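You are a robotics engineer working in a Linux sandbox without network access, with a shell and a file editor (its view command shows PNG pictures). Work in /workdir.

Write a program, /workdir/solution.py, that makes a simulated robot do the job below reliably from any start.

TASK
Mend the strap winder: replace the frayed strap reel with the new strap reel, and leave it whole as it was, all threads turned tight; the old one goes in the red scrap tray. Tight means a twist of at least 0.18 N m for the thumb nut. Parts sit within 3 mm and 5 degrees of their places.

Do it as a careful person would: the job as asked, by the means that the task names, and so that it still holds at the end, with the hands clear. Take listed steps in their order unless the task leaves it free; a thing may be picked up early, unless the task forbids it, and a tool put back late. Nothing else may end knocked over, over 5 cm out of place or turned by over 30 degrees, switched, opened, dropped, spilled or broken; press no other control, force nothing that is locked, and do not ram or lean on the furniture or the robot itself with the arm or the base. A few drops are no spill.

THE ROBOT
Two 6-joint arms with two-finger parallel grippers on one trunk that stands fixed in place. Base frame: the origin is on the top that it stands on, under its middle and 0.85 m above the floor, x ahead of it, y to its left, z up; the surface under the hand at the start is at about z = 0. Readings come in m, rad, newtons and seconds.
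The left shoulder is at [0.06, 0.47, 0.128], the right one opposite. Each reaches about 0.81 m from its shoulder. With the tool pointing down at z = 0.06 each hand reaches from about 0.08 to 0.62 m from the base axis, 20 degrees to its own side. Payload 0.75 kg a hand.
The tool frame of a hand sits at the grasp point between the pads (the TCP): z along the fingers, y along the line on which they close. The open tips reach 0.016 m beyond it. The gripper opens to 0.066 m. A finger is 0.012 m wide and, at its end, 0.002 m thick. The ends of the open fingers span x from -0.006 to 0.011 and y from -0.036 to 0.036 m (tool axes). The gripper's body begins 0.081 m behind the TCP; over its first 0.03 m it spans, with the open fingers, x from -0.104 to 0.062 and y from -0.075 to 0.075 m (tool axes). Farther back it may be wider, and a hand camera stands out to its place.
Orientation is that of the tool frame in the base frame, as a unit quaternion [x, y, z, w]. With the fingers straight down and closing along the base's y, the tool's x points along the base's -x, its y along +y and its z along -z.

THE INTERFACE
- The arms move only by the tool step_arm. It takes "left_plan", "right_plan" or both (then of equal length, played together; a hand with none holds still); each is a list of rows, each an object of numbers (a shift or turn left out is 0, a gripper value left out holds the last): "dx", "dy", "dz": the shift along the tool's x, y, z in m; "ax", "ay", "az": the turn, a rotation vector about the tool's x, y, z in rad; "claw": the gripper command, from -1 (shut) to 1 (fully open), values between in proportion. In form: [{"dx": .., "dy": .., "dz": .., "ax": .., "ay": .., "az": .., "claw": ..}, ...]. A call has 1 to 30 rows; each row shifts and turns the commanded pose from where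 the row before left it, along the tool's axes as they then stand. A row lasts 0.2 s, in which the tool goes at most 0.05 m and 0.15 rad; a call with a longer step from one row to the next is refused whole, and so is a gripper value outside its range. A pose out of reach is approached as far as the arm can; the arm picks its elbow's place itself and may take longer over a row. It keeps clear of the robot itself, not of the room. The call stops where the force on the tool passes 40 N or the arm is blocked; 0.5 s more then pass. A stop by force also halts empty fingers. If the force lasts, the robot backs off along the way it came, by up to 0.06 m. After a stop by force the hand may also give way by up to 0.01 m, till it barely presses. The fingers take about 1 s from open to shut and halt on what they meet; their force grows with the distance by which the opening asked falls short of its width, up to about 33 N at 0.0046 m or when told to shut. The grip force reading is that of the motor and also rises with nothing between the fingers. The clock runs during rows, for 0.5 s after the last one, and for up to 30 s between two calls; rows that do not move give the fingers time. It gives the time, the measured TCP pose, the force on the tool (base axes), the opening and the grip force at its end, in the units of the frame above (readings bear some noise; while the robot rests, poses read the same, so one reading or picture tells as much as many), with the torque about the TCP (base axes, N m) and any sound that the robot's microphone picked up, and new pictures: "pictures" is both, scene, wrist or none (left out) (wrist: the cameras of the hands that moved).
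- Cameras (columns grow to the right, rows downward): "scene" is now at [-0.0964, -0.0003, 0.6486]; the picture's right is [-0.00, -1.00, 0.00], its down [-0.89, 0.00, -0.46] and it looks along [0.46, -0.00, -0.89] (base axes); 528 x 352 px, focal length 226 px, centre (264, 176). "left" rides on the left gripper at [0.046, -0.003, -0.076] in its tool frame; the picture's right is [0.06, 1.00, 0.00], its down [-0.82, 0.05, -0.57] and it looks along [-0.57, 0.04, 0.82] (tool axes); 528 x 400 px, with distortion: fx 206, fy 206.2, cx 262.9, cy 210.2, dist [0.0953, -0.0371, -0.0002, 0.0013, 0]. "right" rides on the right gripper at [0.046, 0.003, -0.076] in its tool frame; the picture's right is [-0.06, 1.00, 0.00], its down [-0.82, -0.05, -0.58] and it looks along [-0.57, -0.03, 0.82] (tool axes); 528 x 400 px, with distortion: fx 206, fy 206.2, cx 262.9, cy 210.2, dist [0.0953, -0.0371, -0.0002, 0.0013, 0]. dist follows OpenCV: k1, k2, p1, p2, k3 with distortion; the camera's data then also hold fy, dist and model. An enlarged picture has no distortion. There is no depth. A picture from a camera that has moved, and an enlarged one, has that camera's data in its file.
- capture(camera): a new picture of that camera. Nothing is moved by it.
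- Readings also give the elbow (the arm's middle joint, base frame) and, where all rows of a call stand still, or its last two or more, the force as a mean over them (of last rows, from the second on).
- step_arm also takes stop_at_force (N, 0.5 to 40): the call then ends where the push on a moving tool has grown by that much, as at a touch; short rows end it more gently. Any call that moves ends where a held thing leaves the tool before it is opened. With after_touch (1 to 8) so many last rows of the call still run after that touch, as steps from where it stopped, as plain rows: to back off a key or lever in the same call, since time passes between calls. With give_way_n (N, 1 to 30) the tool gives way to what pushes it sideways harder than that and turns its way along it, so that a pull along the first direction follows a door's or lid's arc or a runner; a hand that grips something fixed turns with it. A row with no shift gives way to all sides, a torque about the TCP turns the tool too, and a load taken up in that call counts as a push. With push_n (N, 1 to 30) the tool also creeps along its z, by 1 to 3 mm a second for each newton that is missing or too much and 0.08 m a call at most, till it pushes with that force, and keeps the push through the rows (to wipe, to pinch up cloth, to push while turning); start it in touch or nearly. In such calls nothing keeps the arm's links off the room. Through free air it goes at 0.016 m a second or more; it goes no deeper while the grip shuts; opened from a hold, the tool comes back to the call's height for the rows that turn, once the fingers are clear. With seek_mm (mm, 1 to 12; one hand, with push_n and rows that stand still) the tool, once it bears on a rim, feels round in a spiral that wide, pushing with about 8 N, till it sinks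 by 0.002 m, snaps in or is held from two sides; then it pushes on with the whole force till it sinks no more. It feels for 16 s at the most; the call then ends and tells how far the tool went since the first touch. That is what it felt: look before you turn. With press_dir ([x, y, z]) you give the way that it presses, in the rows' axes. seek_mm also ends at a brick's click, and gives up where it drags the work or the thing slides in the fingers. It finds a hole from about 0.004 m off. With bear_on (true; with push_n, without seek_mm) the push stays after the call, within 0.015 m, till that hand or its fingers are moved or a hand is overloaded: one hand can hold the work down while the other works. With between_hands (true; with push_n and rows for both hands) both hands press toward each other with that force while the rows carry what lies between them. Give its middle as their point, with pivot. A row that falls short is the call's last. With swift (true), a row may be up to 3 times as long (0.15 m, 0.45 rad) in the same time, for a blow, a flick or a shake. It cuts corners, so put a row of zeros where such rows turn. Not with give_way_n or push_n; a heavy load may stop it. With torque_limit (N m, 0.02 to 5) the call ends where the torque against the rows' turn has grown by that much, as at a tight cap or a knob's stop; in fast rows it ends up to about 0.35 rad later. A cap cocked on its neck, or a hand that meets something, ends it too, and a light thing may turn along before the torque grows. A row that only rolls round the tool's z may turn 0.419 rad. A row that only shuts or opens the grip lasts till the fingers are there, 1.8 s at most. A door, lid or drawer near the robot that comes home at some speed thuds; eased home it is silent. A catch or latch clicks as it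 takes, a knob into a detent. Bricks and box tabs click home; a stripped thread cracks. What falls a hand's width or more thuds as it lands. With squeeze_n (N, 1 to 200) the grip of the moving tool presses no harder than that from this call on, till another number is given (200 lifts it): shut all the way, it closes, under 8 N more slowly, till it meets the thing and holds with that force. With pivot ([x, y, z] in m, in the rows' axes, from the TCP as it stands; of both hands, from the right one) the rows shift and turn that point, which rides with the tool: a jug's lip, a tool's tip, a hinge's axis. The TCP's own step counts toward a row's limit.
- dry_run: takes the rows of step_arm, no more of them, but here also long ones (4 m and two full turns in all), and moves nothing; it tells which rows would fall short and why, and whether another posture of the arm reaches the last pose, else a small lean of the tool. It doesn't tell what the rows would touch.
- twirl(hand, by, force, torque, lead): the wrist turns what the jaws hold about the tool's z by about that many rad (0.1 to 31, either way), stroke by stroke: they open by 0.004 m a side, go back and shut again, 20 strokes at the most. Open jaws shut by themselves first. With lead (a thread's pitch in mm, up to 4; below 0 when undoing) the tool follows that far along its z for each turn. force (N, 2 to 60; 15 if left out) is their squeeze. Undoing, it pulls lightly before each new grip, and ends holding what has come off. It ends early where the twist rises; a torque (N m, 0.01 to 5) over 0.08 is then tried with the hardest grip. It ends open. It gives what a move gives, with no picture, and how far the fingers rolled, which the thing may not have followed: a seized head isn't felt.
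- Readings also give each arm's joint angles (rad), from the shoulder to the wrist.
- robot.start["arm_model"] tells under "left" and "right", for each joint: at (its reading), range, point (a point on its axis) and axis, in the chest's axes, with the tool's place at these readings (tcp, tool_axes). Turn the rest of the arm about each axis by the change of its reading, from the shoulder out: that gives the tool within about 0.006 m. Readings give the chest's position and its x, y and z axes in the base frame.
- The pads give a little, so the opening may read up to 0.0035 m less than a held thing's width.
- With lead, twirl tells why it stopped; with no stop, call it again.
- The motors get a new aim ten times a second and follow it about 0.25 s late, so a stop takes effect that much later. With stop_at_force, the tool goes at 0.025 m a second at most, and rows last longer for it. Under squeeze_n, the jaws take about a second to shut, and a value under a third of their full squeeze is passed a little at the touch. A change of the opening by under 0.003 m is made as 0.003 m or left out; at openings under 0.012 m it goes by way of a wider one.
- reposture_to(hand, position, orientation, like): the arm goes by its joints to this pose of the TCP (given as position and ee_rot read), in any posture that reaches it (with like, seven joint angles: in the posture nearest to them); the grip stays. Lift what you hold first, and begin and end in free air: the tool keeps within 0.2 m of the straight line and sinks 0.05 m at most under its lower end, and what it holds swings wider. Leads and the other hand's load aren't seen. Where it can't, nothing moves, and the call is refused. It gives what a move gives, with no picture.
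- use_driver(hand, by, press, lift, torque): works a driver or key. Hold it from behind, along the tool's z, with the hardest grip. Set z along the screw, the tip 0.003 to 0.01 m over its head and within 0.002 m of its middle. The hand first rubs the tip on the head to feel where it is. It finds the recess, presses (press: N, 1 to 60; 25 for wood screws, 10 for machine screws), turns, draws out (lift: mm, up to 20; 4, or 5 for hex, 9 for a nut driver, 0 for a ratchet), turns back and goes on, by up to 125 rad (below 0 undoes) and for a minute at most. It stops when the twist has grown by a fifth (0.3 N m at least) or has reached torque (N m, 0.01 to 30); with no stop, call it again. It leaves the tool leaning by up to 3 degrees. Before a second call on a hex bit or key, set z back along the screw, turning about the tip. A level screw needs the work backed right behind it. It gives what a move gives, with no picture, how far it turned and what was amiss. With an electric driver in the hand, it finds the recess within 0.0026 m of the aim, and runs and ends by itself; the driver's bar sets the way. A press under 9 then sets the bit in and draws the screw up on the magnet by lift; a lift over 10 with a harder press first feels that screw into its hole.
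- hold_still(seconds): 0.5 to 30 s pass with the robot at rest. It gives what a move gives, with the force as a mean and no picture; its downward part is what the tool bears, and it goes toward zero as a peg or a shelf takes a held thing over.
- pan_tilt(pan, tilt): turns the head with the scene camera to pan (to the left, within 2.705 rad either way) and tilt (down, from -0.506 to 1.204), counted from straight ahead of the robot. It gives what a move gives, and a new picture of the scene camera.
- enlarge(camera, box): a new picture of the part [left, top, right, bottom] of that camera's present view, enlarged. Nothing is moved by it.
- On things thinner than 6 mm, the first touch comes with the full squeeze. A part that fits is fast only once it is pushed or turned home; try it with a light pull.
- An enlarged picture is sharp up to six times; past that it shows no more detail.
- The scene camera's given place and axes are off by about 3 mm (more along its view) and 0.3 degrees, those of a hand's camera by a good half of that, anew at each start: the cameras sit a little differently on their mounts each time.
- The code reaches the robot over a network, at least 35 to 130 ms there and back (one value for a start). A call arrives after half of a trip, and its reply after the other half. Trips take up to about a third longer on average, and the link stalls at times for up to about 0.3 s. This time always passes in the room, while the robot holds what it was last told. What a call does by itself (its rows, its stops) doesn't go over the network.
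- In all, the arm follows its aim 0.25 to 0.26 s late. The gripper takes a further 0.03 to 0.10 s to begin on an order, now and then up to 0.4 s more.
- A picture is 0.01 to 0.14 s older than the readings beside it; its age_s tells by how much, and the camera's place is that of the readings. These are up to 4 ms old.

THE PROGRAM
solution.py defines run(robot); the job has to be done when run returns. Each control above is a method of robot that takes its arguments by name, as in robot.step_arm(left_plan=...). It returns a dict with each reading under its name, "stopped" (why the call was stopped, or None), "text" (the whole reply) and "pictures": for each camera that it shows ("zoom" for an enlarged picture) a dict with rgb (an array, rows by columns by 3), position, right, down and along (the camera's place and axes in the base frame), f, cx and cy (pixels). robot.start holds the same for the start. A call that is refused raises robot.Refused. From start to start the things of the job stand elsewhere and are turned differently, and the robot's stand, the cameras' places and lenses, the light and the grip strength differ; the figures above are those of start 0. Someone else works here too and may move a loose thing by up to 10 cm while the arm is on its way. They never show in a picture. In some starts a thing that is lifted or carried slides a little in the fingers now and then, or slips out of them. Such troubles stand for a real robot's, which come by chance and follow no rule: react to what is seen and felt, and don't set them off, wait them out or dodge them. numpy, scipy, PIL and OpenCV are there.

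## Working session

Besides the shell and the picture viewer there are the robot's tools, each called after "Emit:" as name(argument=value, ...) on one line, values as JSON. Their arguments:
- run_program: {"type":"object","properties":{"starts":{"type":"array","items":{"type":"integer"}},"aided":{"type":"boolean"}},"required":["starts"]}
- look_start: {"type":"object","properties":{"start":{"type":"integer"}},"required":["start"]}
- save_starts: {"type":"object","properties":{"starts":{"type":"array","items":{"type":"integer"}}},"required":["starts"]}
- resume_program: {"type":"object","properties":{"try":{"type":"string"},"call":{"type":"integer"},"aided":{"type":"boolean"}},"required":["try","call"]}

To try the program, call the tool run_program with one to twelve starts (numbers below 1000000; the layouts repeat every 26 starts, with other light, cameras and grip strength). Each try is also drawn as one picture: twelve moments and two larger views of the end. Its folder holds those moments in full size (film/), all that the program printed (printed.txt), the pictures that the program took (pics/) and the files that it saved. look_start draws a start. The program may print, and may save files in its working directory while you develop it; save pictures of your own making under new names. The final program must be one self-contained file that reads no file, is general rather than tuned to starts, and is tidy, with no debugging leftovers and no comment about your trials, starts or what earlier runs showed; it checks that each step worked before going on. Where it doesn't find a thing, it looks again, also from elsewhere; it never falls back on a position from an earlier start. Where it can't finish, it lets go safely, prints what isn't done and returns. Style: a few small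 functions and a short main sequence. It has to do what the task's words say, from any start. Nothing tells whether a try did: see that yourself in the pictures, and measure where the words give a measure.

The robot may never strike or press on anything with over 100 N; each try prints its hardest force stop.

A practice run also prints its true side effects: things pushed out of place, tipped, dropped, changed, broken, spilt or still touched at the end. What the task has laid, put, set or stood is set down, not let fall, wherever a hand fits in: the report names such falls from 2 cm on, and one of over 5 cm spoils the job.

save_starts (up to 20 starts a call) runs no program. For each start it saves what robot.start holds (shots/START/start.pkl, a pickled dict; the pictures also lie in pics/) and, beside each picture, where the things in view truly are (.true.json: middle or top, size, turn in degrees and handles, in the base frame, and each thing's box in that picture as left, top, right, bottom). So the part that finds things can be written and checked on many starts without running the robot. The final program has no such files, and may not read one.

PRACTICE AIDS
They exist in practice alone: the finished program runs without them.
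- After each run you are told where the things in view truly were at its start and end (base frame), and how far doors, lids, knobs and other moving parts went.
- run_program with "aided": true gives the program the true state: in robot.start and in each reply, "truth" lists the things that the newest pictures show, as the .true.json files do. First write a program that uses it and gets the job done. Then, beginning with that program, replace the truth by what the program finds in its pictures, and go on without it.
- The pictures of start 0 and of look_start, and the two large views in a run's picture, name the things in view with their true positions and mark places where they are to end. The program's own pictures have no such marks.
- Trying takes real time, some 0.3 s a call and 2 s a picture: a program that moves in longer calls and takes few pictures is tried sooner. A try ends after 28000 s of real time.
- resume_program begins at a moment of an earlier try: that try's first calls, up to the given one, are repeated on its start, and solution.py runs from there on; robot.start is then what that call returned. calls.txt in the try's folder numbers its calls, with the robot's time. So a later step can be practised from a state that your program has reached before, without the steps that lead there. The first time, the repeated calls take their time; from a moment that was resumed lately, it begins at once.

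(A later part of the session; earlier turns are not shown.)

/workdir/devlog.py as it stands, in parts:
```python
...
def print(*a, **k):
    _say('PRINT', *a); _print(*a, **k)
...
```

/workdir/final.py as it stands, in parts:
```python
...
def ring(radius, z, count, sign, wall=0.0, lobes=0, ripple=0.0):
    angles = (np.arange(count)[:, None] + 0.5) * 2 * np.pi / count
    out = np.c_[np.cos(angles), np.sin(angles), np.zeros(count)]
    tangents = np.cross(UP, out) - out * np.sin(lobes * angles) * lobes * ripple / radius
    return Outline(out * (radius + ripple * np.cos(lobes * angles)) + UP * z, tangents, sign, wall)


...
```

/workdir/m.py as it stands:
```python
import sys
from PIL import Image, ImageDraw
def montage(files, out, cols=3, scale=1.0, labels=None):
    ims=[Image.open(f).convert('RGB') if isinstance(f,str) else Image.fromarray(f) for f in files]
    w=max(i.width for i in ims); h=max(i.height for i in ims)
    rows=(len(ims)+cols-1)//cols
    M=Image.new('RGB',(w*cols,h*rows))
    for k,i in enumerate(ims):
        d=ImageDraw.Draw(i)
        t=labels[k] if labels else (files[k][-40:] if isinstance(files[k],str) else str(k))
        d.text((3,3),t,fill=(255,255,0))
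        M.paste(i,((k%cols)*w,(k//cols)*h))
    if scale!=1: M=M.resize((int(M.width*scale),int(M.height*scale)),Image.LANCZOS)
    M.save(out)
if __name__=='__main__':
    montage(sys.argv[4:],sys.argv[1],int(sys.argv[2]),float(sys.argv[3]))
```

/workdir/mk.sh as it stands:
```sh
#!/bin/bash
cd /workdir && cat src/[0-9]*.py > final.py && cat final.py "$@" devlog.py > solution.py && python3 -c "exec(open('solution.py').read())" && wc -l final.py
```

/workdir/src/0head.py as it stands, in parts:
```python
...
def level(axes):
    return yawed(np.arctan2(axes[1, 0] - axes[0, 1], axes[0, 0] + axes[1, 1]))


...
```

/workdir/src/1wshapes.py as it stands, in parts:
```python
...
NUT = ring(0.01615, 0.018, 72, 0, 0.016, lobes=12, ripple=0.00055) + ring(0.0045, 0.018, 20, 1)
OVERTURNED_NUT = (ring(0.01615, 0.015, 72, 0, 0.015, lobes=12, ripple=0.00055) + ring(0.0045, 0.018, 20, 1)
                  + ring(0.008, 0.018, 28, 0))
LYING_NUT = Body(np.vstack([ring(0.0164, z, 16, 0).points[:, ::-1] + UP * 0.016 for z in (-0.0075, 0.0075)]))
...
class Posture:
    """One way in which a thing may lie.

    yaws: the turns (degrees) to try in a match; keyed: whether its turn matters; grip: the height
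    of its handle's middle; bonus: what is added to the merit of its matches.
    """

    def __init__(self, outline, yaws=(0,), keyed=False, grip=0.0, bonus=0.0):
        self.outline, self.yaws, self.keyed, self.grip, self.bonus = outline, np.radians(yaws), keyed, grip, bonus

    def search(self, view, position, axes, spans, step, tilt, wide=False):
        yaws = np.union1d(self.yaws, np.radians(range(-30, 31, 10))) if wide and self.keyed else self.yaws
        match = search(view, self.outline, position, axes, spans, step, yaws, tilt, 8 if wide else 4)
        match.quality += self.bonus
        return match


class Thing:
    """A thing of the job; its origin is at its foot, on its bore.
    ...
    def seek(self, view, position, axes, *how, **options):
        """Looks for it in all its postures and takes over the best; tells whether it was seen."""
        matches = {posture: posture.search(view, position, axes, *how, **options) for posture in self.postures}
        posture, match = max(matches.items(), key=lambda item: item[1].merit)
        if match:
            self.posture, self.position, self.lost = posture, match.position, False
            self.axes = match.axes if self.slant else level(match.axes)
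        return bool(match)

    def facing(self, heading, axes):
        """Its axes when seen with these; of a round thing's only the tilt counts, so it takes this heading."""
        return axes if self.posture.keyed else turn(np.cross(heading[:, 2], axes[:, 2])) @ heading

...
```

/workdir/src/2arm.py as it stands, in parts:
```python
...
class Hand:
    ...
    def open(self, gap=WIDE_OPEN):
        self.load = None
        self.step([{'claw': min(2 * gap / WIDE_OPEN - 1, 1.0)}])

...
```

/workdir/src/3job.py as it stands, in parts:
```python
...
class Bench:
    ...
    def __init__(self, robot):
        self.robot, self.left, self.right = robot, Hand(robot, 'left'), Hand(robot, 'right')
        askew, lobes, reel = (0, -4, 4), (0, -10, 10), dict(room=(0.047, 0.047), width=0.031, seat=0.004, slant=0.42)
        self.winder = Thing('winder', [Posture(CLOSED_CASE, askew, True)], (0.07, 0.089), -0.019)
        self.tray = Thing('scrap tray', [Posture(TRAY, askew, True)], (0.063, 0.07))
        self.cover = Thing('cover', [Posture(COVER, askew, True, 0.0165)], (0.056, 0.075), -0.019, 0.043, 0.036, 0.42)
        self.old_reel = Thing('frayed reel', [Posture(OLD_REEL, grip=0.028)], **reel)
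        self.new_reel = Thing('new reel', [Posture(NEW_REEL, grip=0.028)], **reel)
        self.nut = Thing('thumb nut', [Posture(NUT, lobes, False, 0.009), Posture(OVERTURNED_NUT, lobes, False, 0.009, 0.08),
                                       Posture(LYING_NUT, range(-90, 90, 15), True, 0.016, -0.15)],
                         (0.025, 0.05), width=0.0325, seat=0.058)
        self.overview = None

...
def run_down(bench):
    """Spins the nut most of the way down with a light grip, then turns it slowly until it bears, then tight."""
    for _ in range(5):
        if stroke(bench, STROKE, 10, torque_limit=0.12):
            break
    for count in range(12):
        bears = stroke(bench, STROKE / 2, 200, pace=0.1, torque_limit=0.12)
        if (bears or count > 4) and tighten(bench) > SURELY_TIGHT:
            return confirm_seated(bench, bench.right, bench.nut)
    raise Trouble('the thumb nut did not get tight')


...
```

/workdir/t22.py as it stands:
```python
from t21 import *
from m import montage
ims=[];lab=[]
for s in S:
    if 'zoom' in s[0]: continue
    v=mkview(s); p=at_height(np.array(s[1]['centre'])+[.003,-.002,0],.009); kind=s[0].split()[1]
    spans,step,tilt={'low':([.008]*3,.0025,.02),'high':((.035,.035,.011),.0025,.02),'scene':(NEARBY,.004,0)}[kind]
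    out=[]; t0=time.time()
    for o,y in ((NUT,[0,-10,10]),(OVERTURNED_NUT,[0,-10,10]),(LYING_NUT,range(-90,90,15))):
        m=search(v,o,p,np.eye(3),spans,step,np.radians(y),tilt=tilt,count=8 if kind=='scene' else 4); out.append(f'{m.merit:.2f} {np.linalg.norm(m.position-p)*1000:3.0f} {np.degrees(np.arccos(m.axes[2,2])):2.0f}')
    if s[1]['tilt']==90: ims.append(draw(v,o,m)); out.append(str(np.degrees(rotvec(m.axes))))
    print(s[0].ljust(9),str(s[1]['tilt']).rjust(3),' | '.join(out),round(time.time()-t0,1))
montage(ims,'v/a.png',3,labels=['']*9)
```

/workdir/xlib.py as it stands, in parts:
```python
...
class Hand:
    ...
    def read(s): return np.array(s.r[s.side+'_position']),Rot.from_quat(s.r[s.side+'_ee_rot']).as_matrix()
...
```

```bash
cd /workdir && grep -n "" runs/023_start37/trace.txt | head -60 | cut -c1-200; echo ...; grep -n "see \|PRINT\|tip_over\|unscrew" runs/023_start37/trace.txt | sed -n '14,60p' | cut -c1-200
```

```text
1:   0  349.8 fit_and_tighten_nut 
2:   0  349.8   pick  right thumb nut
3: 228  351.4     mv r [368.3 -15.2 137. ] err [-0.2 -0.2 -0.3] [ 0.1  0.  -0.9] F [-3.3 -4.8 -1.2] gap 0.0631
4: 229  353.6     mv r [ 364.7 -185.1  137. ] err [ 2.4  0.  -0.9] [ 0.4 -0.3  0.1] F [3.3 3.3 0.3] gap 0.0631
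5: 230  353.6     see sight NUT q0.92 s1.00 at [ 364.9 -185.6    8.5] d [ 0.2 -0.6  2.2] rot [ 0.4 -0.1 13.7] true [ 362. -184.    9.] y44.0 t0 
6: 230  353.6     see sight OVERTURNED_NUT q0.68 s1.00 at [ 364.6 -185.6   12.5] d [-0.  -0.5  6.2] rot [ 0.5 -1.3 13.6] true [ 362. -184.    9.] y44.0 t0 
7: 230  353.6     see sight LYING_NUT q0.71 s1.00 at [ 378.9 -187.7  -18.3] d [ 14.2  -2.6 -24.6] rot [  1.2   2.  -44.3] true [ 362. -184.    1.] y44.0 t0 
8: 232  358.2     mv r [ 367.4 -185.6   53.5] err [-2.1 -1.2  1.3] [-0.   0.3 -0.2] F [ 0.  -0.7  0.5] gap 0.054
9: 233  358.2     see sight NUT q0.01 s1.00 at [ 369.6 -183.    15.4] d [4.7 2.7 6.9] rot [-0.5 -0.4  0.5] true [ 310. -278.    9.] y-97.0 t180 FAIL
10: 233  358.2     see sight OVERTURNED_NUT q0.01 s1.00 at [ 360.  -177.7   10.6] d [-4.9  8.   2.2] rot [ 0.1 -0.2 12.9] true [ 310. -278.    9.] y-97.0 t180 FAIL
11: 233  358.2     see sight LYING_NUT q0.01 s1.00 at [ 368.  -177.7   19.8] d [ 3.1  7.9 11.3] rot [ 0.2 -0.2 40.1] true [ 310. -278.    1.] y-97.0 t180 FAIL
12: 234  360.9     mv r [ 365.3 -186.8  137. ] err [ 0.  -1.3 -1. ] [-0.3  0.5 -0.2] F [ 0.1 -0.5 -1.3] gap 0.054
13: 235  361.8     mv r [ 364.9 -185.6  137. ] err [ 1.2  0.1 -0.1] [ 0.6  0.2 -0.4] F [ 0.5  0.6 -1.3] gap 0.054
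14: 236  361.8     see sight NUT q0.01 s1.00 at [ 397.3 -155.8    1.2] d [32.4 29.9 -7.3] rot [-0.4 -0.2 -9.3] true [ 310. -278.    9.] y-97.0 t180 FAIL
15: 236  361.8     see sight OVERTURNED_NUT q0.03 s1.00 at [ 345.4 -158.9   14.8] d [-19.5  26.7   6.3] rot [ 0.2  0.1 12.8] true [ 310. -278.    9.] y-97.0 t180 FAIL
16: 236  361.8     see sight LYING_NUT q0.04 s1.00 at [ 374.4 -151.1   19.6] d [ 9.5 34.5 11.1] rot [-0.2  0.2 38.2] true [ 310. -278.    1.] y-97.0 t180 FAIL
17: 236  361.8     find_fallen  right thumb nut
18: 238  365.6       mv r [ 364.9 -185.6  200. ] err [-2.4  0.8 -1.1] [0.  0.5 0.9] F [ 1.  -0.3 -2.4] gap 0.0661
19: 239  365.6       see find_fallen NUT q0.30 s1.00 at [ 324.8 -134.7   71.7] d [-40.1  50.9  31.7] rot [ 0.  -0.   4.7] true [ 310. -278.    9.] y-97.0 t180 FAIL
20: 239  365.6       see find_fallen OVERTURNED_NUT q0.31 s0.98 at [ 381.1 -130.6   61.7] d [16.2 55.  21.7] rot [-0.  -0.  -1.3] true [ 310. -278.    9.] y-97.0 t180 FAIL
21: 239  365.6       see find_fallen LYING_NUT q0.60 s1.00 at [ 339.  -128.9   65.5] d [-25.9  56.8  25.5] rot [ 0.   0.  70.2] true [ 310. -278.    1.] y-97.0 t180 FAIL
22: 239  365.6       find  right thumb nut
23: 240  365.6         see find NUT q0.87 s1.00 at [ 310.7 -282.     9. ] d [-54.2 -96.4  -0. ] rot [0.  0.  9.1] true [ 310. -278.    9.] y-97.0 t180 
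24: 240  365.6         see find OVERTURNED_NUT q0.98 s1.00 at [ 312.1 -283.     9. ] d [-52.7 -97.4   0. ] rot [ 0.  -0.   9.1] true [ 310. -278.    9.] y-97.0 t180 
25: 240  365.6         see find LYING_NUT q0.78 s1.00 at [ 306.7 -279.3    9. ] d [-58.2 -93.7   0. ] rot [ -0.    0.  -47.7] true [ 310. -278.    1.] y-97.0 t180 
26: 241  373.3     mv r [ 312.1 -283.   137. ] err [1.2 1.  2.2] [ 0.2 -0.3 -0.4] F [ 2.6  2.7 -0.3] gap 0.0661
27: 242  373.3     see sight NUT q0.92 s1.00 at [ 313.7 -277.7   -1.2] d [  1.5   5.3 -10.2] rot [-5.2 -1.9 -0.2] true [ 310. -278.    9.] y-97.0 t180 
28: 242  373.3     see sight OVERTURNED_NUT q0.96 s1.00 at [ 313.3 -277.9    5. ] d [ 1.2  5.1 -4. ] rot [-0.3 -1.4  0.3] true [ 310. -278.    9.] y-97.0 t180 
29: 242  373.3     see sight LYING_NUT q0.65 s1.00 at [ 327.2 -274.    -5.2] d [ 15.1   9.  -14.2] rot [ 3.7 -3.7 42.1] true [ 310. -278.    1.] y-97.0 t180 
30: 244  377.9     mv r [ 313.3 -275.4   50. ] err [ 0.3  0.4 -0.3] [-0.   0.1  0.2] F [-0.6  0.9  1.8] gap 0.0551
31: 245  377.9     see sight NUT q0.95 s1.00 at [ 312.4 -279.     1.6] d [-0.9 -1.  -3.4] rot [-7.7 -0.8 -0.7] true [ 310. -278.    9.] y-97.0 t180 
32: 245  377.9     see sight OVERTURNED_NUT q0.86 s1.00 at [ 312.3 -278.6    5.9] d [-1.  -0.7  0.9] rot [ 0.3 -0.7 -0.8] true [ 310. -278.    9.] y-97.0 t180 
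33: 245  377.9     see sight LYING_NUT q0.76 s1.00 at [ 317.5 -287.2    0.1] d [ 4.2 -9.3 -4.9] rot [-10.  -10.2  54.1] true [ 310. -278.    1.] y-97.0 t180 
34: 246  380.3     mv r [ 312.4 -276.5   22.6] err [-1.3  0.8  0.4] [ 0.1 -0.1  0.3] F [ 0.2 -0.9  4.6] gap 0.0551
35: 247  381.4     shut 0.0323 33.0 Mz 0.02 at [ 312.7 -275.6   22.9]
36: 247  381.4   slip_over_stud  right
37: 247  381.4     carry right [365.9 -14.4  80.5] 
38: 248  384.2       mv r [ 312.7 -275.6  137. ] err [-0.7 -2.  -1.3] [-0.2 -0.1  0.2] F [-0.2 -0.7 -1.5] gap 0.0323
39: 249  388.2       mv r [369.2 -14.6 137. ] err [ 4.   1.5 -2.6] [-0.9  0.1 -0.2] F [-3.5 -6.1 -2. ] gap 0.0319
40: 250  388.2       see inspect NUT q0.96 s0.78 at [369.2 -13.9 114.4] d [-0.6 -0.6  1.3] rot [ -2.1   8.9 -12.6] true [366. -10. 118.] y167.0 t178 
41: 251  389.6     mv r [366.6 -14.4 130.9] err [-1.6 -0.4 -4.7] [-0.4  0.3  0. ] F [4.5 5.7 1. ] gap 0.0319
42: 252  391.4     mv r [366.6 -14.4 114.2] err [ 0.1 -0.8 -1.1] [-0.2 -0.5 -0.4] F [4.1 6.2 0.5] gap 0.0319
43: 253  392.8     mv r [366.6 -14.4 106.9] err [0.9 0.7 5.4] [ 0.4 -0.4 -0. ] F [2.7 3.9 0.9] gap 0.0319
44: 254  392.8     see inspect NUT q0.97 s0.79 at [366.5 -13.3  91.6] d [-0.4  0.3 -0.3] rot [-0.2  0.1 17.2] true [362. -10.  97.] y167.0 t170 
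45: 254  392.8     see align CLOSED_CASE q0.94 s0.54 at [364.3 -14.7   7.4] d [-1.5 -0.3 -1.6] rot [0.  0.2 0.1] true [363. -12.   9.] y-90.0 t0 
46: 255  394.1     mv r [367.1 -14.6 113.9] err [-0.4 -1.4 -2.7] [-0.6  0.8 -0.3] F [ 0.7  1.7 -0.6] gap 0.0319
47: 256  395.1     mv r [367.  -14.8 111.2] err [ 0.6 -0.5  0. ] [ 0.2 -0.1  0.3] F [-0.2  0.8 -0.5] gap 0.0319
48: 257  396.1     mv r [367.1 -14.7 111.2] err [-0.1 -0.   0.9] [0.1 0.  0. ] F [-2.9 -0.9 -1. ] gap 0.0319
49: 258  399.0     touch r (0.0,) at [368.2 -11.8  97.9] load [367.2 -11.1  77.2] F [0.4 0.7 7.9]
50: 259  402.0     touch r (0.002,) at [367.  -13.5  97.3] load [366.  -12.9  76.6] F [-0.7 -0.6  8.2]
51: 259  402.0   let_go right
52: 260  402.9   run_down 
53: 261  405.5     roll -3.894 went -3.873 Mz -0.07 at [367.6 -13.1  94.4] F [-2.1 -0.7  0.8] gap 0.0521
54: 262  406.7     mv r [364.  -16.1  95. ] err [ 3.2  0.2 -9. ] [-0.6  0.3  0.3] F [-3.7 -4.8 -1.4] gap 0.0521
55: 263  407.9     mv r [364.  -16.1  95. ] err [-1.3  0.5 -4.7] [-0.3  0.2  0.4] F [ 4.3  6.5 -0.2] gap 0.0521
56: 264  408.8     mv r [364.  -16.1  95. ] err [-0.6 -0.5 -0.4] [-0.3  0.2  0.1] F [ 0.   0.2 -2.2] gap 0.0521
57: 265  410.8     shut 0.0357 8.5 Mz 0.02 at [362.3 -14.8  97.4]
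58: 266  411.9     calibrate  right
59: 267  413.5       mv r [364.2 -15.9 137. ] err [ 0.5 -0.4  4.4] [ 0.6 -0.1  0.1] F [-0.1 -1.4 -0.8] gap 0.0657
60: 268  420.2       mv r [355.9 -14.4 160. ] err [-1.7  0.9  0.4] [ 0.2 -0.5  0.1] F [-1.1 -1.5 -1.8] gap 0.0657
...
24: 240  365.6         see find OVERTURNED_NUT q0.98 s1.00 at [ 312.1 -283.     9. ] d [-52.7 -97.4   0. ] rot [ 0.  -0.   9.1] true [ 310. -278.    9.] y-97.0 t180 
25: 240  365.6         see find LYING_NUT q0.78 s1.00 at [ 306.7 -279.3    9. ] d [-58.2 -93.7   0. ] rot [ -0.    0.  -47.7] true [ 310. -278.    1.] y-97.0 t180 
27: 242  373.3     see sight NUT q0.92 s1.00 at [ 313.7 -277.7   -1.2] d [  1.5   5.3 -10.2] rot [-5.2 -1.9 -0.2] true [ 310. -278.    9.] y-97.0 t180 
28: 242  373.3     see sight OVERTURNED_NUT q0.96 s1.00 at [ 313.3 -277.9    5. ] d [ 1.2  5.1 -4. ] rot [-0.3 -1.4  0.3] true [ 310. -278.    9.] y-97.0 t180 
29: 242  373.3     see sight LYING_NUT q0.65 s1.00 at [ 327.2 -274.    -5.2] d [ 15.1   9.  -14.2] rot [ 3.7 -3.7 42.1] true [ 310. -278.    1.] y-97.0 t180 
31: 245  377.9     see sight NUT q0.95 s1.00 at [ 312.4 -279.     1.6] d [-0.9 -1.  -3.4] rot [-7.7 -0.8 -0.7] true [ 310. -278.    9.] y-97.0 t180 
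32: 245  377.9     see sight OVERTURNED_NUT q0.86 s1.00 at [ 312.3 -278.6    5.9] d [-1.  -0.7  0.9] rot [ 0.3 -0.7 -0.8] true [ 310. -278.    9.] y-97.0 t180 
33: 245  377.9     see sight LYING_NUT q0.76 s1.00 at [ 317.5 -287.2    0.1] d [ 4.2 -9.3 -4.9] rot [-10.  -10.2  54.1] true [ 310. -278.    1.] y-97.0 t180 
40: 250  388.2       see inspect NUT q0.96 s0.78 at [369.2 -13.9 114.4] d [-0.6 -0.6  1.3] rot [ -2.1   8.9 -12.6] true [366. -10. 118.] y167.0 t178 
44: 254  392.8     see inspect NUT q0.97 s0.79 at [366.5 -13.3  91.6] d [-0.4  0.3 -0.3] rot [-0.2  0.1 17.2] true [362. -10.  97.] y167.0 t170 
45: 254  392.8     see align CLOSED_CASE q0.94 s0.54 at [364.3 -14.7   7.4] d [-1.5 -0.3 -1.6] rot [0.  0.2 0.1] true [363. -12.   9.] y-90.0 t0 
61: 269  420.2       see align CLOSED_CASE q0.96 s0.88 at [367.5 -14.2  11.3] d [1.6 0.2 2.3] rot [ 0.2 -1.2  0.5] true [363. -12.   9.] y-90.0 t0 
63: 271  421.4       see align CLOSED_CASE q1.00 s0.79 at [366.7 -14.2   8.3] d [ 0.8  0.2 -0.7] rot [-0.2  0.9 -0.2] true [363. -12.   9.] y-90.0 t0 
64: 272  421.4     see align CLOSED_CASE q1.00 s0.79 at [365.8 -14.4   9. ] d [-0.  0.  0.] rot [ 0.  0. -0.] true [363. -12.   9.] y-90.0 t0 
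65: 272  421.4     see sight NUT q0.72 s1.00 at [366.4 -10.9  65.8] d [ 0.5  3.5 -8.2] rot [-0.1 -0.4 -9.6] true [360.  -9.  76.] y171.0 t152 
66: 272  421.4     see sight OVERTURNED_NUT q0.75 s1.00 at [364.3 -10.9  78.3] d [-1.6  3.5  4.3] rot [ -1.9 -15.7 -10.3] true [360.  -9.  76.] y171.0 t152 
67: 272  421.4     see sight LYING_NUT q0.72 s1.00 at [356.2 -11.7  64.4] d [-9.7  2.7 -9.6] rot [ 0.  36.6  2.1] true [360.  -9.  68.] y171.0 t152 
205: 420  661.4         see align CLOSED_CASE q0.99 s0.82 at [365.  -13.5   9.6] d [-0.8  0.9  0.6] rot [-0.  -0.8  0.2] true [362. -10.   9.] y-90.0 t0 
207: 422  662.7         see align CLOSED_CASE q1.00 s0.81 at [365.9 -14.1   8.7] d [ 0.   0.3 -0.3] rot [ 0.1  0.4 -0.1] true [362. -10.   9.] y-90.0 t0 
208: 423  662.7       see align CLOSED_CASE q1.00 s0.81 at [365.8 -14.4   9. ] d [-0.  0. -0.] rot [ 0.  0. -0.] true [362. -10.   9.] y-90.0 t0 
209: 423  662.7       see sight NUT q0.92 s1.00 at [365.4 -14.6  61.4] d [ 1.1 -3.6 -5.6] rot [0.6 6.1 4. ] true [361. -10.  67.] y24.0 t180 
210: 423  662.7       see sight OVERTURNED_NUT q0.97 s1.00 at [365.4 -14.5  66.4] d [ 1.1 -3.6 -0.6] rot [0.4 0.2 4.3] true [361. -10.  67.] y24.0 t180 
211: 423  662.7       see sight LYING_NUT q0.85 s1.00 at [363.1 -13.9  52.9] d [ -1.2  -3.  -14.1] rot [ 3.8 21.2  6. ] true [361. -10.  59.] y24.0 t180 
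406: 617  858.6   PRINT Stopped: the thumb nut did not get tight.
407: 618  858.6   see align CLOSED_CASE q1.00 s0.67 at [365.8 -14.4   8.9] d [-0.1  0.1 -0.1] rot [-0.1  0.4 -0.3] true [362. -11.   9.] y-90.0 t0 
408: 618  858.6   see sight NUT q0.91 s1.00 at [365.1 -14.5  63.2] d [-0.3  0.  -3.8] rot [-0.1  8.8  0.8] true [362. -11.  67.] y-125.0 t180 
409: 618  858.6   see sight OVERTURNED_NUT q0.97 s1.00 at [365.7 -14.4  66.4] d [ 0.3  0.1 -0.6] rot [0.2 0.1 0.7] true [362. -11.  67.] y-125.0 t180 
410: 618  858.6   see sight LYING_NUT q0.69 s1.00 at [366.  -13.8  55.1] d [  0.6   0.7 -11.9] rot [1.4 9.5 4.4] true [362. -11.  59.] y-125.0 t180 
411: 618  858.6   unscrew 
440: 653  933.4         see align CLOSED_CASE q1.00 s0.74 at [365.9 -17.    9.2] d [ 0.1 -2.5  0.2] rot [ 0.4 -0.2  0.4] true [362. -12.   9.] y-90.0 t0 
441: 653  933.4         see sight NUT q0.93 s1.00 at [365.3 -12.8  61.6] d [ -0.4   1.7 -12.4] rot [1. 6. 5.] true [361. -11.  67.] y0.0 t180 
442: 653  933.4         see sight OVERTURNED_NUT q0.97 s1.00 at [365.4 -12.8  66.3] d [-0.3  1.6 -7.7] rot [0.2 0.1 5.1] true [361. -11.  67.] y0.0 t180 
443: 653  933.4         see sight LYING_NUT q0.74 s1.00 at [360.6 -10.3  67.4] d [-5.1  4.1 -6.6] rot [1.4 9.6 1.6] true [361. -11.  59.] y0.0 t180 
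445: 656  937.8         see align CLOSED_CASE q0.99 s0.73 at [366.3 -14.1   8.9] d [ 0.4  0.4 -0.1] rot [-0.1 -0.  -0.3] true [362. -12.   9.] y-90.0 t0 
446: 656  937.8         see sight NUT q0.91 s1.00 at [364.9 -12.9  62.1] d [-0.5 -0.1 -4.2] rot [0.7 8.2 0.8] true [361. -11.  67.] y0.0 t180 
447: 656  937.8         see sight OVERTURNED_NUT q0.94 s1.00 at [365.3 -12.9  66.5] d [-0.1 -0.1  0.2] rot [ 0.2 -0.2  0.5] true [361. -11.  67.] y0.0 t180 
448: 656  937.8         see sight LYING_NUT q0.78 s1.00 at [363.5 -13.2  54.4] d [ -1.9  -0.4 -11.8] rot [-0.  16.7 -1. ] true [361. -11.  59.] y0.0 t180 
454: 662  944.9       see align CLOSED_CASE q0.98 s0.65 at [365.5 -14.1   8.9] d [-0.3  0.3 -0.1] rot [-0.   0.  -0.1] true [362. -12.   9.] y-90.0 t0 
455: 662  944.9   tip_over  right
459: 665  949.3       see inspect OVERTURNED_NUT q0.95 s0.84 at [ 284.1 -207.2  117.1] d [-0.2 -1.  -0.1] rot [ 1.3  2.2 -7.5] true [ 281. -207.  119.] y-39.0 t179 
472: 676  968.2     see sight NUT q1.00 s1.00 at [ 290.5 -201.7    6.9] d [3.7 2.4 0.2] rot [-0.2 -1.3 -8. ] true [ 283. -203.    9.] y-38.0 t180 
473: 676  968.2     see sight OVERTURNED_NUT q0.97 s1.00 at [ 290.4 -201.6    9.8] d [3.6 2.5 3.1] rot [ 0.5 -1.4 -8.1] true [ 283. -203.    9.] y-38.0 t180 
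474: 676  968.2     see sight LYING_NUT q0.55 s1.00 at [ 292.6 -197.6    0.3] d [ 5.8  6.5 -6.4] rot [  0.9   0.7 -60.3] true [ 283. -203.    1.] y-38.0 t180 FAIL
492: 690  992.7     see sight NUT q0.57 s1.00 at [ 304.5 -198.6   -7.7] d [ 18.8   5.7 -16.7] rot [ 2.   4.6 14. ] true [ 279. -198.   17.] y-120.0 t90 FAIL
493: 690  992.7     see sight OVERTURNED_NUT q0.59 s1.00 at [ 292.4 -200.8    0.1] d [ 6.7  3.6 -8.9] rot [-3.  -9.5 -7.8] true [ 279. -198.   17.] y-120.0 t90 FAIL
494: 690  992.7     see sight LYING_NUT q0.88 s1.00 at [ 285.5 -200.5    1.9] d [-0.2  3.8 -7.1] rot [-0.8 -0.5  1.5] true [ 279. -198.    9.] y-120.0 t90 
496: 693  997.8     see sight NUT q0.55 s1.00 at [ 293.5 -201.1    3.3] d [ 8.  -0.6  1.4] rot [11.8 -3.4 -7.7] true [ 279. -198.   17.] y-120.0 t90 FAIL
```

```bash
cd /workdir && python3 t22.py; ls runs
```

```text
0 scene   180 0.86   3  0 | 0.97   3  0 | 0.79   6  0 1.7
0 high    180 0.95   6  3 | 0.90   2  2 | 0.71   4  4 1.8
0 low     180 0.92   7  7 | 0.93   3  1 | 0.65   7  0 0.5
1 scene   180 0.83   3 nan | 0.97   3  0 | 0.76 163  0 1.6
1 high    180 0.90   8  5 | 0.92   2  1 | 0.67   9  0 1.8
1 low     180 0.89   7  8 | 0.97   2  1 | 0.67   3  7 0.6
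2 scene   180 0.86   3  0 | 0.96   3  0 | 0.74   6  0 1.7
2 high    180 0.88   9  6 | 0.88   2  1 | 0.67  17  2 1.7
2 low     180 0.93   7  8 | 0.96   2  0 | 0.72   5  6 0.5
3 scene   180 0.86   3  0 | 0.99   3  0 | 0.76   5  0 1.7
3 high    180 0.87   8  5 | 0.87   2  1 | 0.65   8  3 1.7
3 low     180 0.89   6  8 | 0.91   2  1 | 0.68  10  3 0.6
4 scene   180 0.85   3 nan | 0.99   3  0 | 0.75   5  0 1.6
4 high    180 0.93   7  5 | 0.95   1  0 | 0.68  18  3 1.7
4 low     180 0.93   7  8 | 0.93   2  0 | 0.69   6  2 0.4
5 scene   162 0.77   3  0 | 0.72   2  0 | 0.75   6  0 1.6
5 high    162 0.96   7  8 | 0.84   5  8 | 0.71  36  5 1.9
5 low     162 0.78   8 14 | 0.82   5 15 | 0.58   9  2 0.7
6 scene    90 0.72  20  0 | 0.58  12  0 | 0.96   4  0 | [ 0.  -0.   4.6] 1.9
6 high     90 0.55  16  8 | 0.49   9 14 | 0.93   3  3 | [-0.  -2.7  2.4] 2.0
6 low      90 0.53  19  1 | 0.52   6  7 | 0.89   3  2 | [-0.  -2.4  2.3] 0.6
7 scene     0 0.97   2  0 | 0.62   4  0 | 0.74  17  0 1.7
7 high      0 0.97   2  1 | 0.70   4  1 | 0.72  15  2 1.9
7 low       0 0.98   2  0 | 0.70   3  3 | 0.58   5  1 0.6
8 scene     0 0.93   3  0 | 0.62   4  0 | 0.71   3  0 1.9
8 high      0 0.95   2  0 | 0.70   4  1 | 0.65  23  0 2.0
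8 low       0 0.98   2  1 | 0.69   3  4 | 0.61   5  5 0.5
9 scene     0 0.91   3  0 | 0.64   4  0 | 0.72   5 nan 1.6
9 high      0 0.96   2  0 | 0.68   3  1 | 0.71  43 14 2.0
9 low       0 0.96   2  1 | 0.69   3  4 | 0.58   6  4 0.5
10 scene    0 0.91   3  0 | 0.65   5  0 | 0.68 170  0 1.8
10 high     0 0.97   1  1 | 0.71   4  2 | 0.67  26  6 1.9
10 low      0 0.97   2  0 | 0.69   2  4 | 0.60  14  3 0.6
11 scene    0 0.93   3  0 | 0.62   5  0 | 0.67   6  0 1.8
003_start0
004_start0
005_start3
006_start16
006_start3
007_start16
008_start16
009_start16
010_start16
011_start3
011_start7
012_start16
013_start16
014_start16
015_start16
016_start16
017_start16
018_start1
018_start16
018_start3
018_start7
019_start1
020_start12
020_start17
020_start24
020_start3
020_start7
020_start9
021_start29
021_start30
021_start31
021_start32
021_start34
021_start36
021_start37
021_start39
022_start37
023_start37/workdir/t22.py:10: RuntimeWarning: invalid value encountered in arccos
  m=search(v,o,p,np.eye(3),spans,step,np.radians(y),tilt=tilt,count=8 if kind=='scene' else 4); out.append(f'{m.merit:.2f} {np.linalg.norm(m.position-p)*1000:3.0f} {np.degrees(np.arccos(m.axes[2,2])):2.0f}')
```

```bash
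cd /workdir && cat > st1.py <<'EOF'
import pickle,glob,sys,collections,numpy as np
D=collections.defaultdict(list)
for r in sorted(glob.glob('runs/0[2-9]*')):
    if int(r[5:8])<int(sys.argv[1]): continue
    try: S=pickle.load(open(r+'/log.pkl','rb'))[2]
    except Exception as e: continue
    for s in S or []:
        D[s[1],s[2]].append((s[11],s[12],r[5:],s[0]))
for k,v in sorted(D.items()):
    v.sort(); q=np.array([x[0] for x in v])
    print(k,len(v),'q10/50 %.2f %.2f'%(np.percentile(q,10),np.median(q)),'smin %.2f'%min(x[1] for x in v),' '.join('%.2f@%s:%d'%(x[0],x[2].replace('_start','s'),x[3]) for x in v[:4]))
EOF
python3 st1.py 20
```

```text
('CLOSED_CASE', 'align') 158 q10/50 0.99 1.00 smin 0.54 0.86@021s37:713 0.88@020s9:10 0.94@023s37:254 0.94@021s37:251
('CLOSED_CASE', 'find') 14 q10/50 1.00 1.00 smin 1.00 0.98@021s37:6 1.00@020s12:6 1.00@020s17:6 1.00@020s24:6
('COVER', 'find') 112 q10/50 0.46 0.60 smin 0.68 0.35@021s29:108 0.36@021s29:83 0.40@021s29:85 0.42@021s29:110
('COVER', 'inspect') 33 q10/50 0.99 1.00 smin 0.55 0.98@021s32:80 0.98@021s32:179 0.98@020s12:78 0.99@020s3:196
('COVER', 'sight') 127 q10/50 0.61 0.94 smin 0.38 0.54@021s29:80 0.57@021s31:122 0.58@021s31:87 0.58@021s31:111
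('FINGERTIPS', 'find_mount') 28 q10/50 0.91 0.98 smin 1.00 0.85@020s24:1 0.87@020s24:3 0.87@021s37:3 0.93@020s17:1
('LYING_NUT', 'find') 1 q10/50 0.78 0.78 smin 1.00 0.78@023s37:240
('LYING_NUT', 'find_fallen') 2 q10/50 0.62 0.72 smin 1.00 0.60@023s37:239 0.85@023s37:700
('LYING_NUT', 'inspect') 1 q10/50 0.94 0.94 smin 0.68 0.94@023s37:710
('LYING_NUT', 'sight') 19 q10/50 0.45 0.76 smin 1.00 0.01@023s37:233 0.04@023s37:236 0.55@023s37:676 0.65@023s37:242
('NEW_REEL', 'find') 14 q10/50 0.83 0.89 smin 1.00 0.82@020s3:7 0.82@020s9:7 0.83@021s30:7 0.84@020s17:7
('NEW_REEL', 'inspect') 22 q10/50 0.90 0.92 smin 0.68 0.81@020s7:152 0.88@020s24:154 0.90@020s7:156 0.90@020s17:162
('NEW_REEL', 'sight') 35 q10/50 0.85 0.98 smin 0.84 0.16@020s24:143 0.70@020s24:146 0.82@021s37:188 0.85@021s30:163
('NUT', 'find') 9 q10/50 0.56 0.67 smin 0.77 0.55@021s37:1209 0.57@021s37:1211 0.65@021s37:1216 0.66@021s37:1222
('NUT', 'find_fallen') 2 q10/50 0.34 0.47 smin 1.00 0.30@023s37:239 0.63@023s37:700
('NUT', 'inspect') 42 q10/50 0.92 0.98 smin 0.76 0.89@021s34:65 0.89@020s7:66 0.92@021s30:197 0.92@021s37:247
('NUT', 'sight') 113 q10/50 0.57 0.92 smin 1.00 0.00@021s37:233 0.01@023s37:233 0.01@023s37:236 0.03@021s37:236
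('OLD_REEL', 'find') 5 q10/50 0.49 0.88 smin 1.00 0.46@020s17:123 0.55@021s37:131 0.88@020s17:125 0.90@021s37:133
('OLD_REEL', 'inspect') 23 q10/50 0.89 0.92 smin 0.68 0.87@021s37:106 0.88@020s7:126 0.89@021s32:100 0.89@021s39:119
('OLD_REEL', 'sight') 64 q10/50 0.85 0.95 smin 0.69 0.35@020s3:103 0.40@020s17:122 0.44@021s37:130 0.74@021s37:101
('OPEN_CASE', 'align') 55 q10/50 0.76 0.94 smin 0.61 0.70@021s30:137 0.70@021s30:135 0.74@020s24:167 0.74@020s7:169
('OVERTURNED_NUT', 'find') 1 q10/50 0.98 0.98 smin 1.00 0.98@023s37:240
('OVERTURNED_NUT', 'find_fallen') 2 q10/50 0.33 0.42 smin 0.98 0.31@023s37:239 0.53@023s37:700
('OVERTURNED_NUT', 'inspect') 1 q10/50 0.95 0.95 smin 0.84 0.95@023s37:665
('OVERTURNED_NUT', 'sight') 19 q10/50 0.41 0.70 smin 1.00 0.01@023s37:233 0.03@023s37:236 0.51@023s37:705 0.51@023s37:721
('TRAY', 'align') 22 q10/50 1.00 1.00 smin 0.75 1.00@020s3:126 1.00@021s30:108 1.00@020s9:107 1.00@020s12:110
('TRAY', 'find') 14 q10/50 0.91 1.00 smin 1.00 0.75@021s29:8 0.89@020s7:8 0.96@021s30:8 0.97@021s31:8
('TRAY', 'sight') 22 q10/50 1.00 1.00 smin 0.41 1.00@020s17:137 1.00@020s24:123 1.00@021s32:125 1.00@021s34:127
```

```bash
cd /workdir && cat > st2.py <<'EOF'
import pickle,glob,sys,collections,numpy as np
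H={'OVERTURNED_NUT':.009,'LYING_NUT':.017,'NUT':.009,'NEW_REEL':.018,'OLD_REEL':.018,'COVER':.011,'OPEN_CASE':.036,'CLOSED_CASE':.036,'TRAY':.011}
D=collections.defaultdict(lambda:([],[]))
for r in sorted(glob.glob('runs/0[2-9]*')):
    if int(r[5:8])<int(sys.argv[1]): continue
    try: S=pickle.load(open(r+'/log.pkl','rb'))[2]
    except Exception as e: continue
    for s in S or []:
        t=s[13]
        if not t or s[1] not in H: continue
        c=np.array(t['centre'])-[0,-.019*('CASE' in s[1] or s[1]=='COVER'),H[s[1]]]
        d=np.linalg.norm(c-s[9]); ok=d<.014
        if 'NUT' in s[1]: ok=ok and {'NUT':t['tilt']<30,'OVERTURNED_NUT':t['tilt']>150,'LYING_NUT':60<t['tilt']<120}[s[1]]
        D[s[1]][0 if ok else 1].append((round(s[11],2),round(s[12],2),s[2][:6],r[5:].replace('_start','s'),s[0],int(d*1000)))
for k,(g,b) in sorted(D.items()):
    print(k,len(g),len(b)); print('  good low',*sorted(g)[:7]); print('  bad high',*sorted(b)[::-1][:7])
EOF
python3 st2.py 20 | tr -d "',"
```

```text
Traceback (most recent call last):
  File "/workdir/st2.py", line 9, in <module>
    t=s[13]
      ~^^^^
IndexError: tuple index out of range
```

```bash
cd /workdir && python3 - <<'EOF'
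import pickle
for r in ['020_start3','021_start29','023_start37']:
    S=pickle.load(open('runs/'+r+'/log.pkl','rb'))[2]; print(r,len(S[0]))
EOF
sed -i 's/t=s\[13\]/t=s[13] if len(s)>13 else None/' st2.py; python3 st2.py 20 | tr -d "',"
```

```text
020_start3 13
021_start29 13
023_start37 14
CLOSED_CASE 13 0
  good low (np.float64(0.94) np.float64(0.54) align 023s37 254 3) (np.float64(0.96) np.float64(0.88) align 023s37 269 5) (np.float64(0.98) np.float64(0.65) align 023s37 662 4) (np.float64(0.99) np.float64(0.73) align 023s37 656 4) (np.float64(0.99) np.float64(0.82) align 023s37 420 4) (np.float64(1.0) np.float64(0.6) align 023s37 748 4) (np.float64(1.0) np.float64(0.67) align 023s37 618 5)
  bad high
LYING_NUT 6 17
  good low (np.float64(0.83) np.float64(1.0) sight 023s37 705 7) (np.float64(0.88) np.float64(1.0) sight 023s37 690 9) (np.float64(0.88) np.float64(1.0) sight 023s37 693 7) (np.float64(0.92) np.float64(1.0) sight 023s37 702 8) (np.float64(0.94) np.float64(0.68) inspec 023s37 710 7) (np.float64(0.94) np.float64(1.0) sight 023s37 721 9)
  bad high (np.float64(0.85) np.float64(1.0) sight 023s37 423 7) (np.float64(0.85) np.float64(1.0) find_f 023s37 700 14) (np.float64(0.83) np.float64(1.0) sight 023s37 739 1) (np.float64(0.78) np.float64(1.0) sight 023s37 819 3) (np.float64(0.78) np.float64(1.0) sight 023s37 656 5) (np.float64(0.78) np.float64(1.0) find 023s37 240 8) (np.float64(0.76) np.float64(1.0) sight 023s37 245 11)
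NUT 6 20
  good low (np.float64(0.92) np.float64(1.0) sight 023s37 230 3) (np.float64(0.92) np.float64(1.0) sight 023s37 819 5) (np.float64(0.96) np.float64(1.0) sight 023s37 739 3) (np.float64(0.97) np.float64(1.0) sight 023s37 736 2) (np.float64(0.99) np.float64(0.77) inspec 023s37 744 5) (np.float64(1.0) np.float64(0.76) inspec 023s37 748 4)
  bad high (np.float64(1.0) np.float64(1.0) sight 023s37 676 7) (np.float64(0.97) np.float64(0.79) inspec 023s37 254 7) (np.float64(0.96) np.float64(0.78) inspec 023s37 250 6) (np.float64(0.95) np.float64(1.0) sight 023s37 245 7) (np.float64(0.93) np.float64(1.0) sight 023s37 653 7) (np.float64(0.92) np.float64(1.0) sight 023s37 423 8) (np.float64(0.92) np.float64(1.0) sight 023s37 242 10)
OVERTURNED_NUT 10 13
  good low (np.float64(0.75) np.float64(1.0) sight 023s37 272 10) (np.float64(0.86) np.float64(1.0) sight 023s37 245 3) (np.float64(0.94) np.float64(1.0) sight 023s37 656 4) (np.float64(0.95) np.float64(0.84) inspec 023s37 665 3) (np.float64(0.96) np.float64(1.0) sight 023s37 242 5) (np.float64(0.97) np.float64(1.0) sight 023s37 423 6) (np.float64(0.97) np.float64(1.0) sight 023s37 618 8)
  bad high (np.float64(0.72) np.float64(1.0) sight 023s37 819 6) (np.float64(0.7) np.float64(1.0) sight 023s37 736 3) (np.float64(0.69) np.float64(1.0) sight 023s37 739 4) (np.float64(0.68) np.float64(1.0) sight 023s37 230 4) (np.float64(0.61) np.float64(1.0) sight 023s37 702 31) (np.float64(0.59) np.float64(1.0) sight 023s37 690 21) (np.float64(0.52) np.float64(1.0) sight 023s37 693 22)
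```

```bash
cd /workdir && python3 - <<'EOF'
import re
p='src/1wshapes.py'; s=open(p).read()
s=s.replace("ring(0.008, 0.018, 28, 0))","ring(0.008, 0.018, 40, 0))")
s=s.replace("of its handle's middle; bonus: what is added to the merit of its matches.","of its handle's middle; doubt: what is taken off the quality of its matches, as other things look alike.")
s=s.replace("grip=0.0, bonus=0.0)","grip=0.0, doubt=0.0)").replace("self.grip, self.bonus = outline, np.radians(yaws), keyed, grip, bonus","self.grip, self.doubt = outline, np.radians(yaws), keyed, grip, doubt")
s=s.replace("match.quality += self.bonus","match.quality -= self.doubt")
old=s[s.index('        """Looks for it in all its postures'):s.index("    def facing(")]
new='''        """Looks for it in one posture after another and takes over the first that fits; tells whether one did."""
        for posture in self.postures:
            match = posture.search(view, position, axes, *how, **options)
            if match:
                self.posture, self.position, self.lost = posture, match.position, False
                self.axes = match.axes if self.slant else level(match.axes)
                return True
        return False

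'''
s=s.replace(old,new); open(p,'w').write(s)
p='src/3job.py'; s=open(p).read()
old=s[s.index("        self.nut = Thing("):s.index("        self.overview = None")]
new='''        self.nut = Thing('thumb nut', [Posture(OVERTURNED_NUT, lobes, False, 0.009, 0.11),
                                       Posture(NUT, lobes, False, 0.009, 0.1),
                                       Posture(LYING_NUT, range(-90, 90, 15), True, 0.016, 0.15)],
                         (0.025, 0.05), width=0.0325, seat=0.058)
'''
s=s.replace(old,new); open(p,'w').write(s)
EOF
./mk.sh && python3 t22.py 2>/dev/null | cut -c1-70 && grep -h "see.* NUT" runs/02[01]*/trace.txt | awk '{print $6, $4, FILENAME}' | sort | head -40 | tr '\n' ';'
```

```text
1083 final.py
0 scene   180 0.86   3  0 | 0.98   3  0 | 0.79   6  0 1.8
0 high    180 0.95   6  3 | 0.90   2  2 | 0.71   4  4 1.6
0 low     180 0.92   7  7 | 0.89   2  2 | 0.65   7  0 0.5
1 scene   180 0.83   3 nan | 0.98   3  0 | 0.76 163  0 1.5
1 high    180 0.90   8  5 | 0.92   2  1 | 0.67   9  0 1.7
1 low     180 0.89   7  8 | 0.96   2  1 | 0.67   3  7 0.5
2 scene   180 0.86   3  0 | 0.95   3  0 | 0.74   6  0 1.7
2 high    180 0.88   9  6 | 0.90   2  1 | 0.67  17  2 1.7
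2 low     180 0.93   7  8 | 0.93   2  1 | 0.72   5  6 0.5
3 scene   180 0.86   3  0 | 0.98   3  0 | 0.76   5  0 1.6
3 high    180 0.87   8  5 | 0.87   1  1 | 0.65   8  3 1.7
3 low     180 0.89   6  8 | 0.89   1  1 | 0.68  10  3 0.5
4 scene   180 0.85   3 nan | 0.99   3  0 | 0.75   5  0 1.6
4 high    180 0.93   7  5 | 0.95   1  1 | 0.68  18  3 1.8
4 low     180 0.93   7  8 | 0.93   2  0 | 0.69   6  2 0.5
5 scene   162 0.77   3  0 | 0.70   2  0 | 0.75   6  0 1.7
5 high    162 0.96   7  8 | 0.84   6  7 | 0.71  36  5 1.8
5 low     162 0.78   8 14 | 0.84   6 14 | 0.58   9  2 0.5
6 scene    90 0.72  20  0 | 0.57  12  0 | 0.96   4  0 | [ 0.  -0.   4.
6 high     90 0.55  16  8 | 0.55  13 15 | 0.93   3  3 | [-0.  -2.7  2.
6 low      90 0.53  19  1 | 0.49   6  6 | 0.89   3  2 | [-0.  -2.4  2.
7 scene     0 0.97   2  0 | 0.58   4  0 | 0.74  17  0 1.6
7 high      0 0.97   2  1 | 0.64   4  1 | 0.72  15  2 1.5
7 low       0 0.98   2  0 | 0.64   3  3 | 0.58   5  1 0.5
8 scene     0 0.93   3  0 | 0.60   4  0 | 0.71   3  0 1.6
8 high      0 0.95   2  0 | 0.62   4  1 | 0.65  23  0 1.6
8 low       0 0.98   2  1 | 0.61   3  4 | 0.61   5  5 0.5
9 scene     0 0.91   3  0 | 0.66   4  0 | 0.72   5 nan 1.6
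9 high      0 0.96   2  0 | 0.61   3  1 | 0.71  43 14 2.0
9 low       0 0.96   2  1 | 0.63   3  4 | 0.58   6  4 0.5
10 scene    0 0.91   3  0 | 0.59   5  0 | 0.68 170  0 1.7
10 high     0 0.97   1  1 | 0.64   4  2 | 0.67  26  6 1.8
10 low      0 0.97   2  0 | 0.64   2  4 | 0.60  14  3 0.5
11 scene    0 0.93   3  0 | 0.59   5  0 | 0.67   6  0 1.6
q0.00 sight -;q0.03 sight -;q0.25 sight -;q0.52 sight -;q0.54 sight -;q0.55 find -;q0.55 sight -;q0.57 find -;q0.59 sight -;q0.65 find -;q0.66 find -;q0.66 sight -;q0.67 find -;q0.67 find -;q0.69 find -;q0.71 sight -;q0.74 find -;q0.75 sight -;q0.80 sight -;q0.85 sight -;q0.86 sight -;q0.86 sight -;q0.86 sight -;q0.86 sight -;q0.86 sight -;q0.86 sight -;q0.86 sight -;q0.87 sight -;q0.87 sight -;q0.87 sight -;q0.87 sight -;q0.87 sight -;q0.87 sight -;q0.87 sight -;q0.87 sight -;q0.88 sight -;q0.88 sight -;q0.88 sight -;q0.88 sight -;q0.88 sight -;
```

```bash
cd /workdir && sed -i 's/for count in range(12):/for count in range(10):/' src/3job.py && ./mk.sh
```

```text
1083 final.py
```

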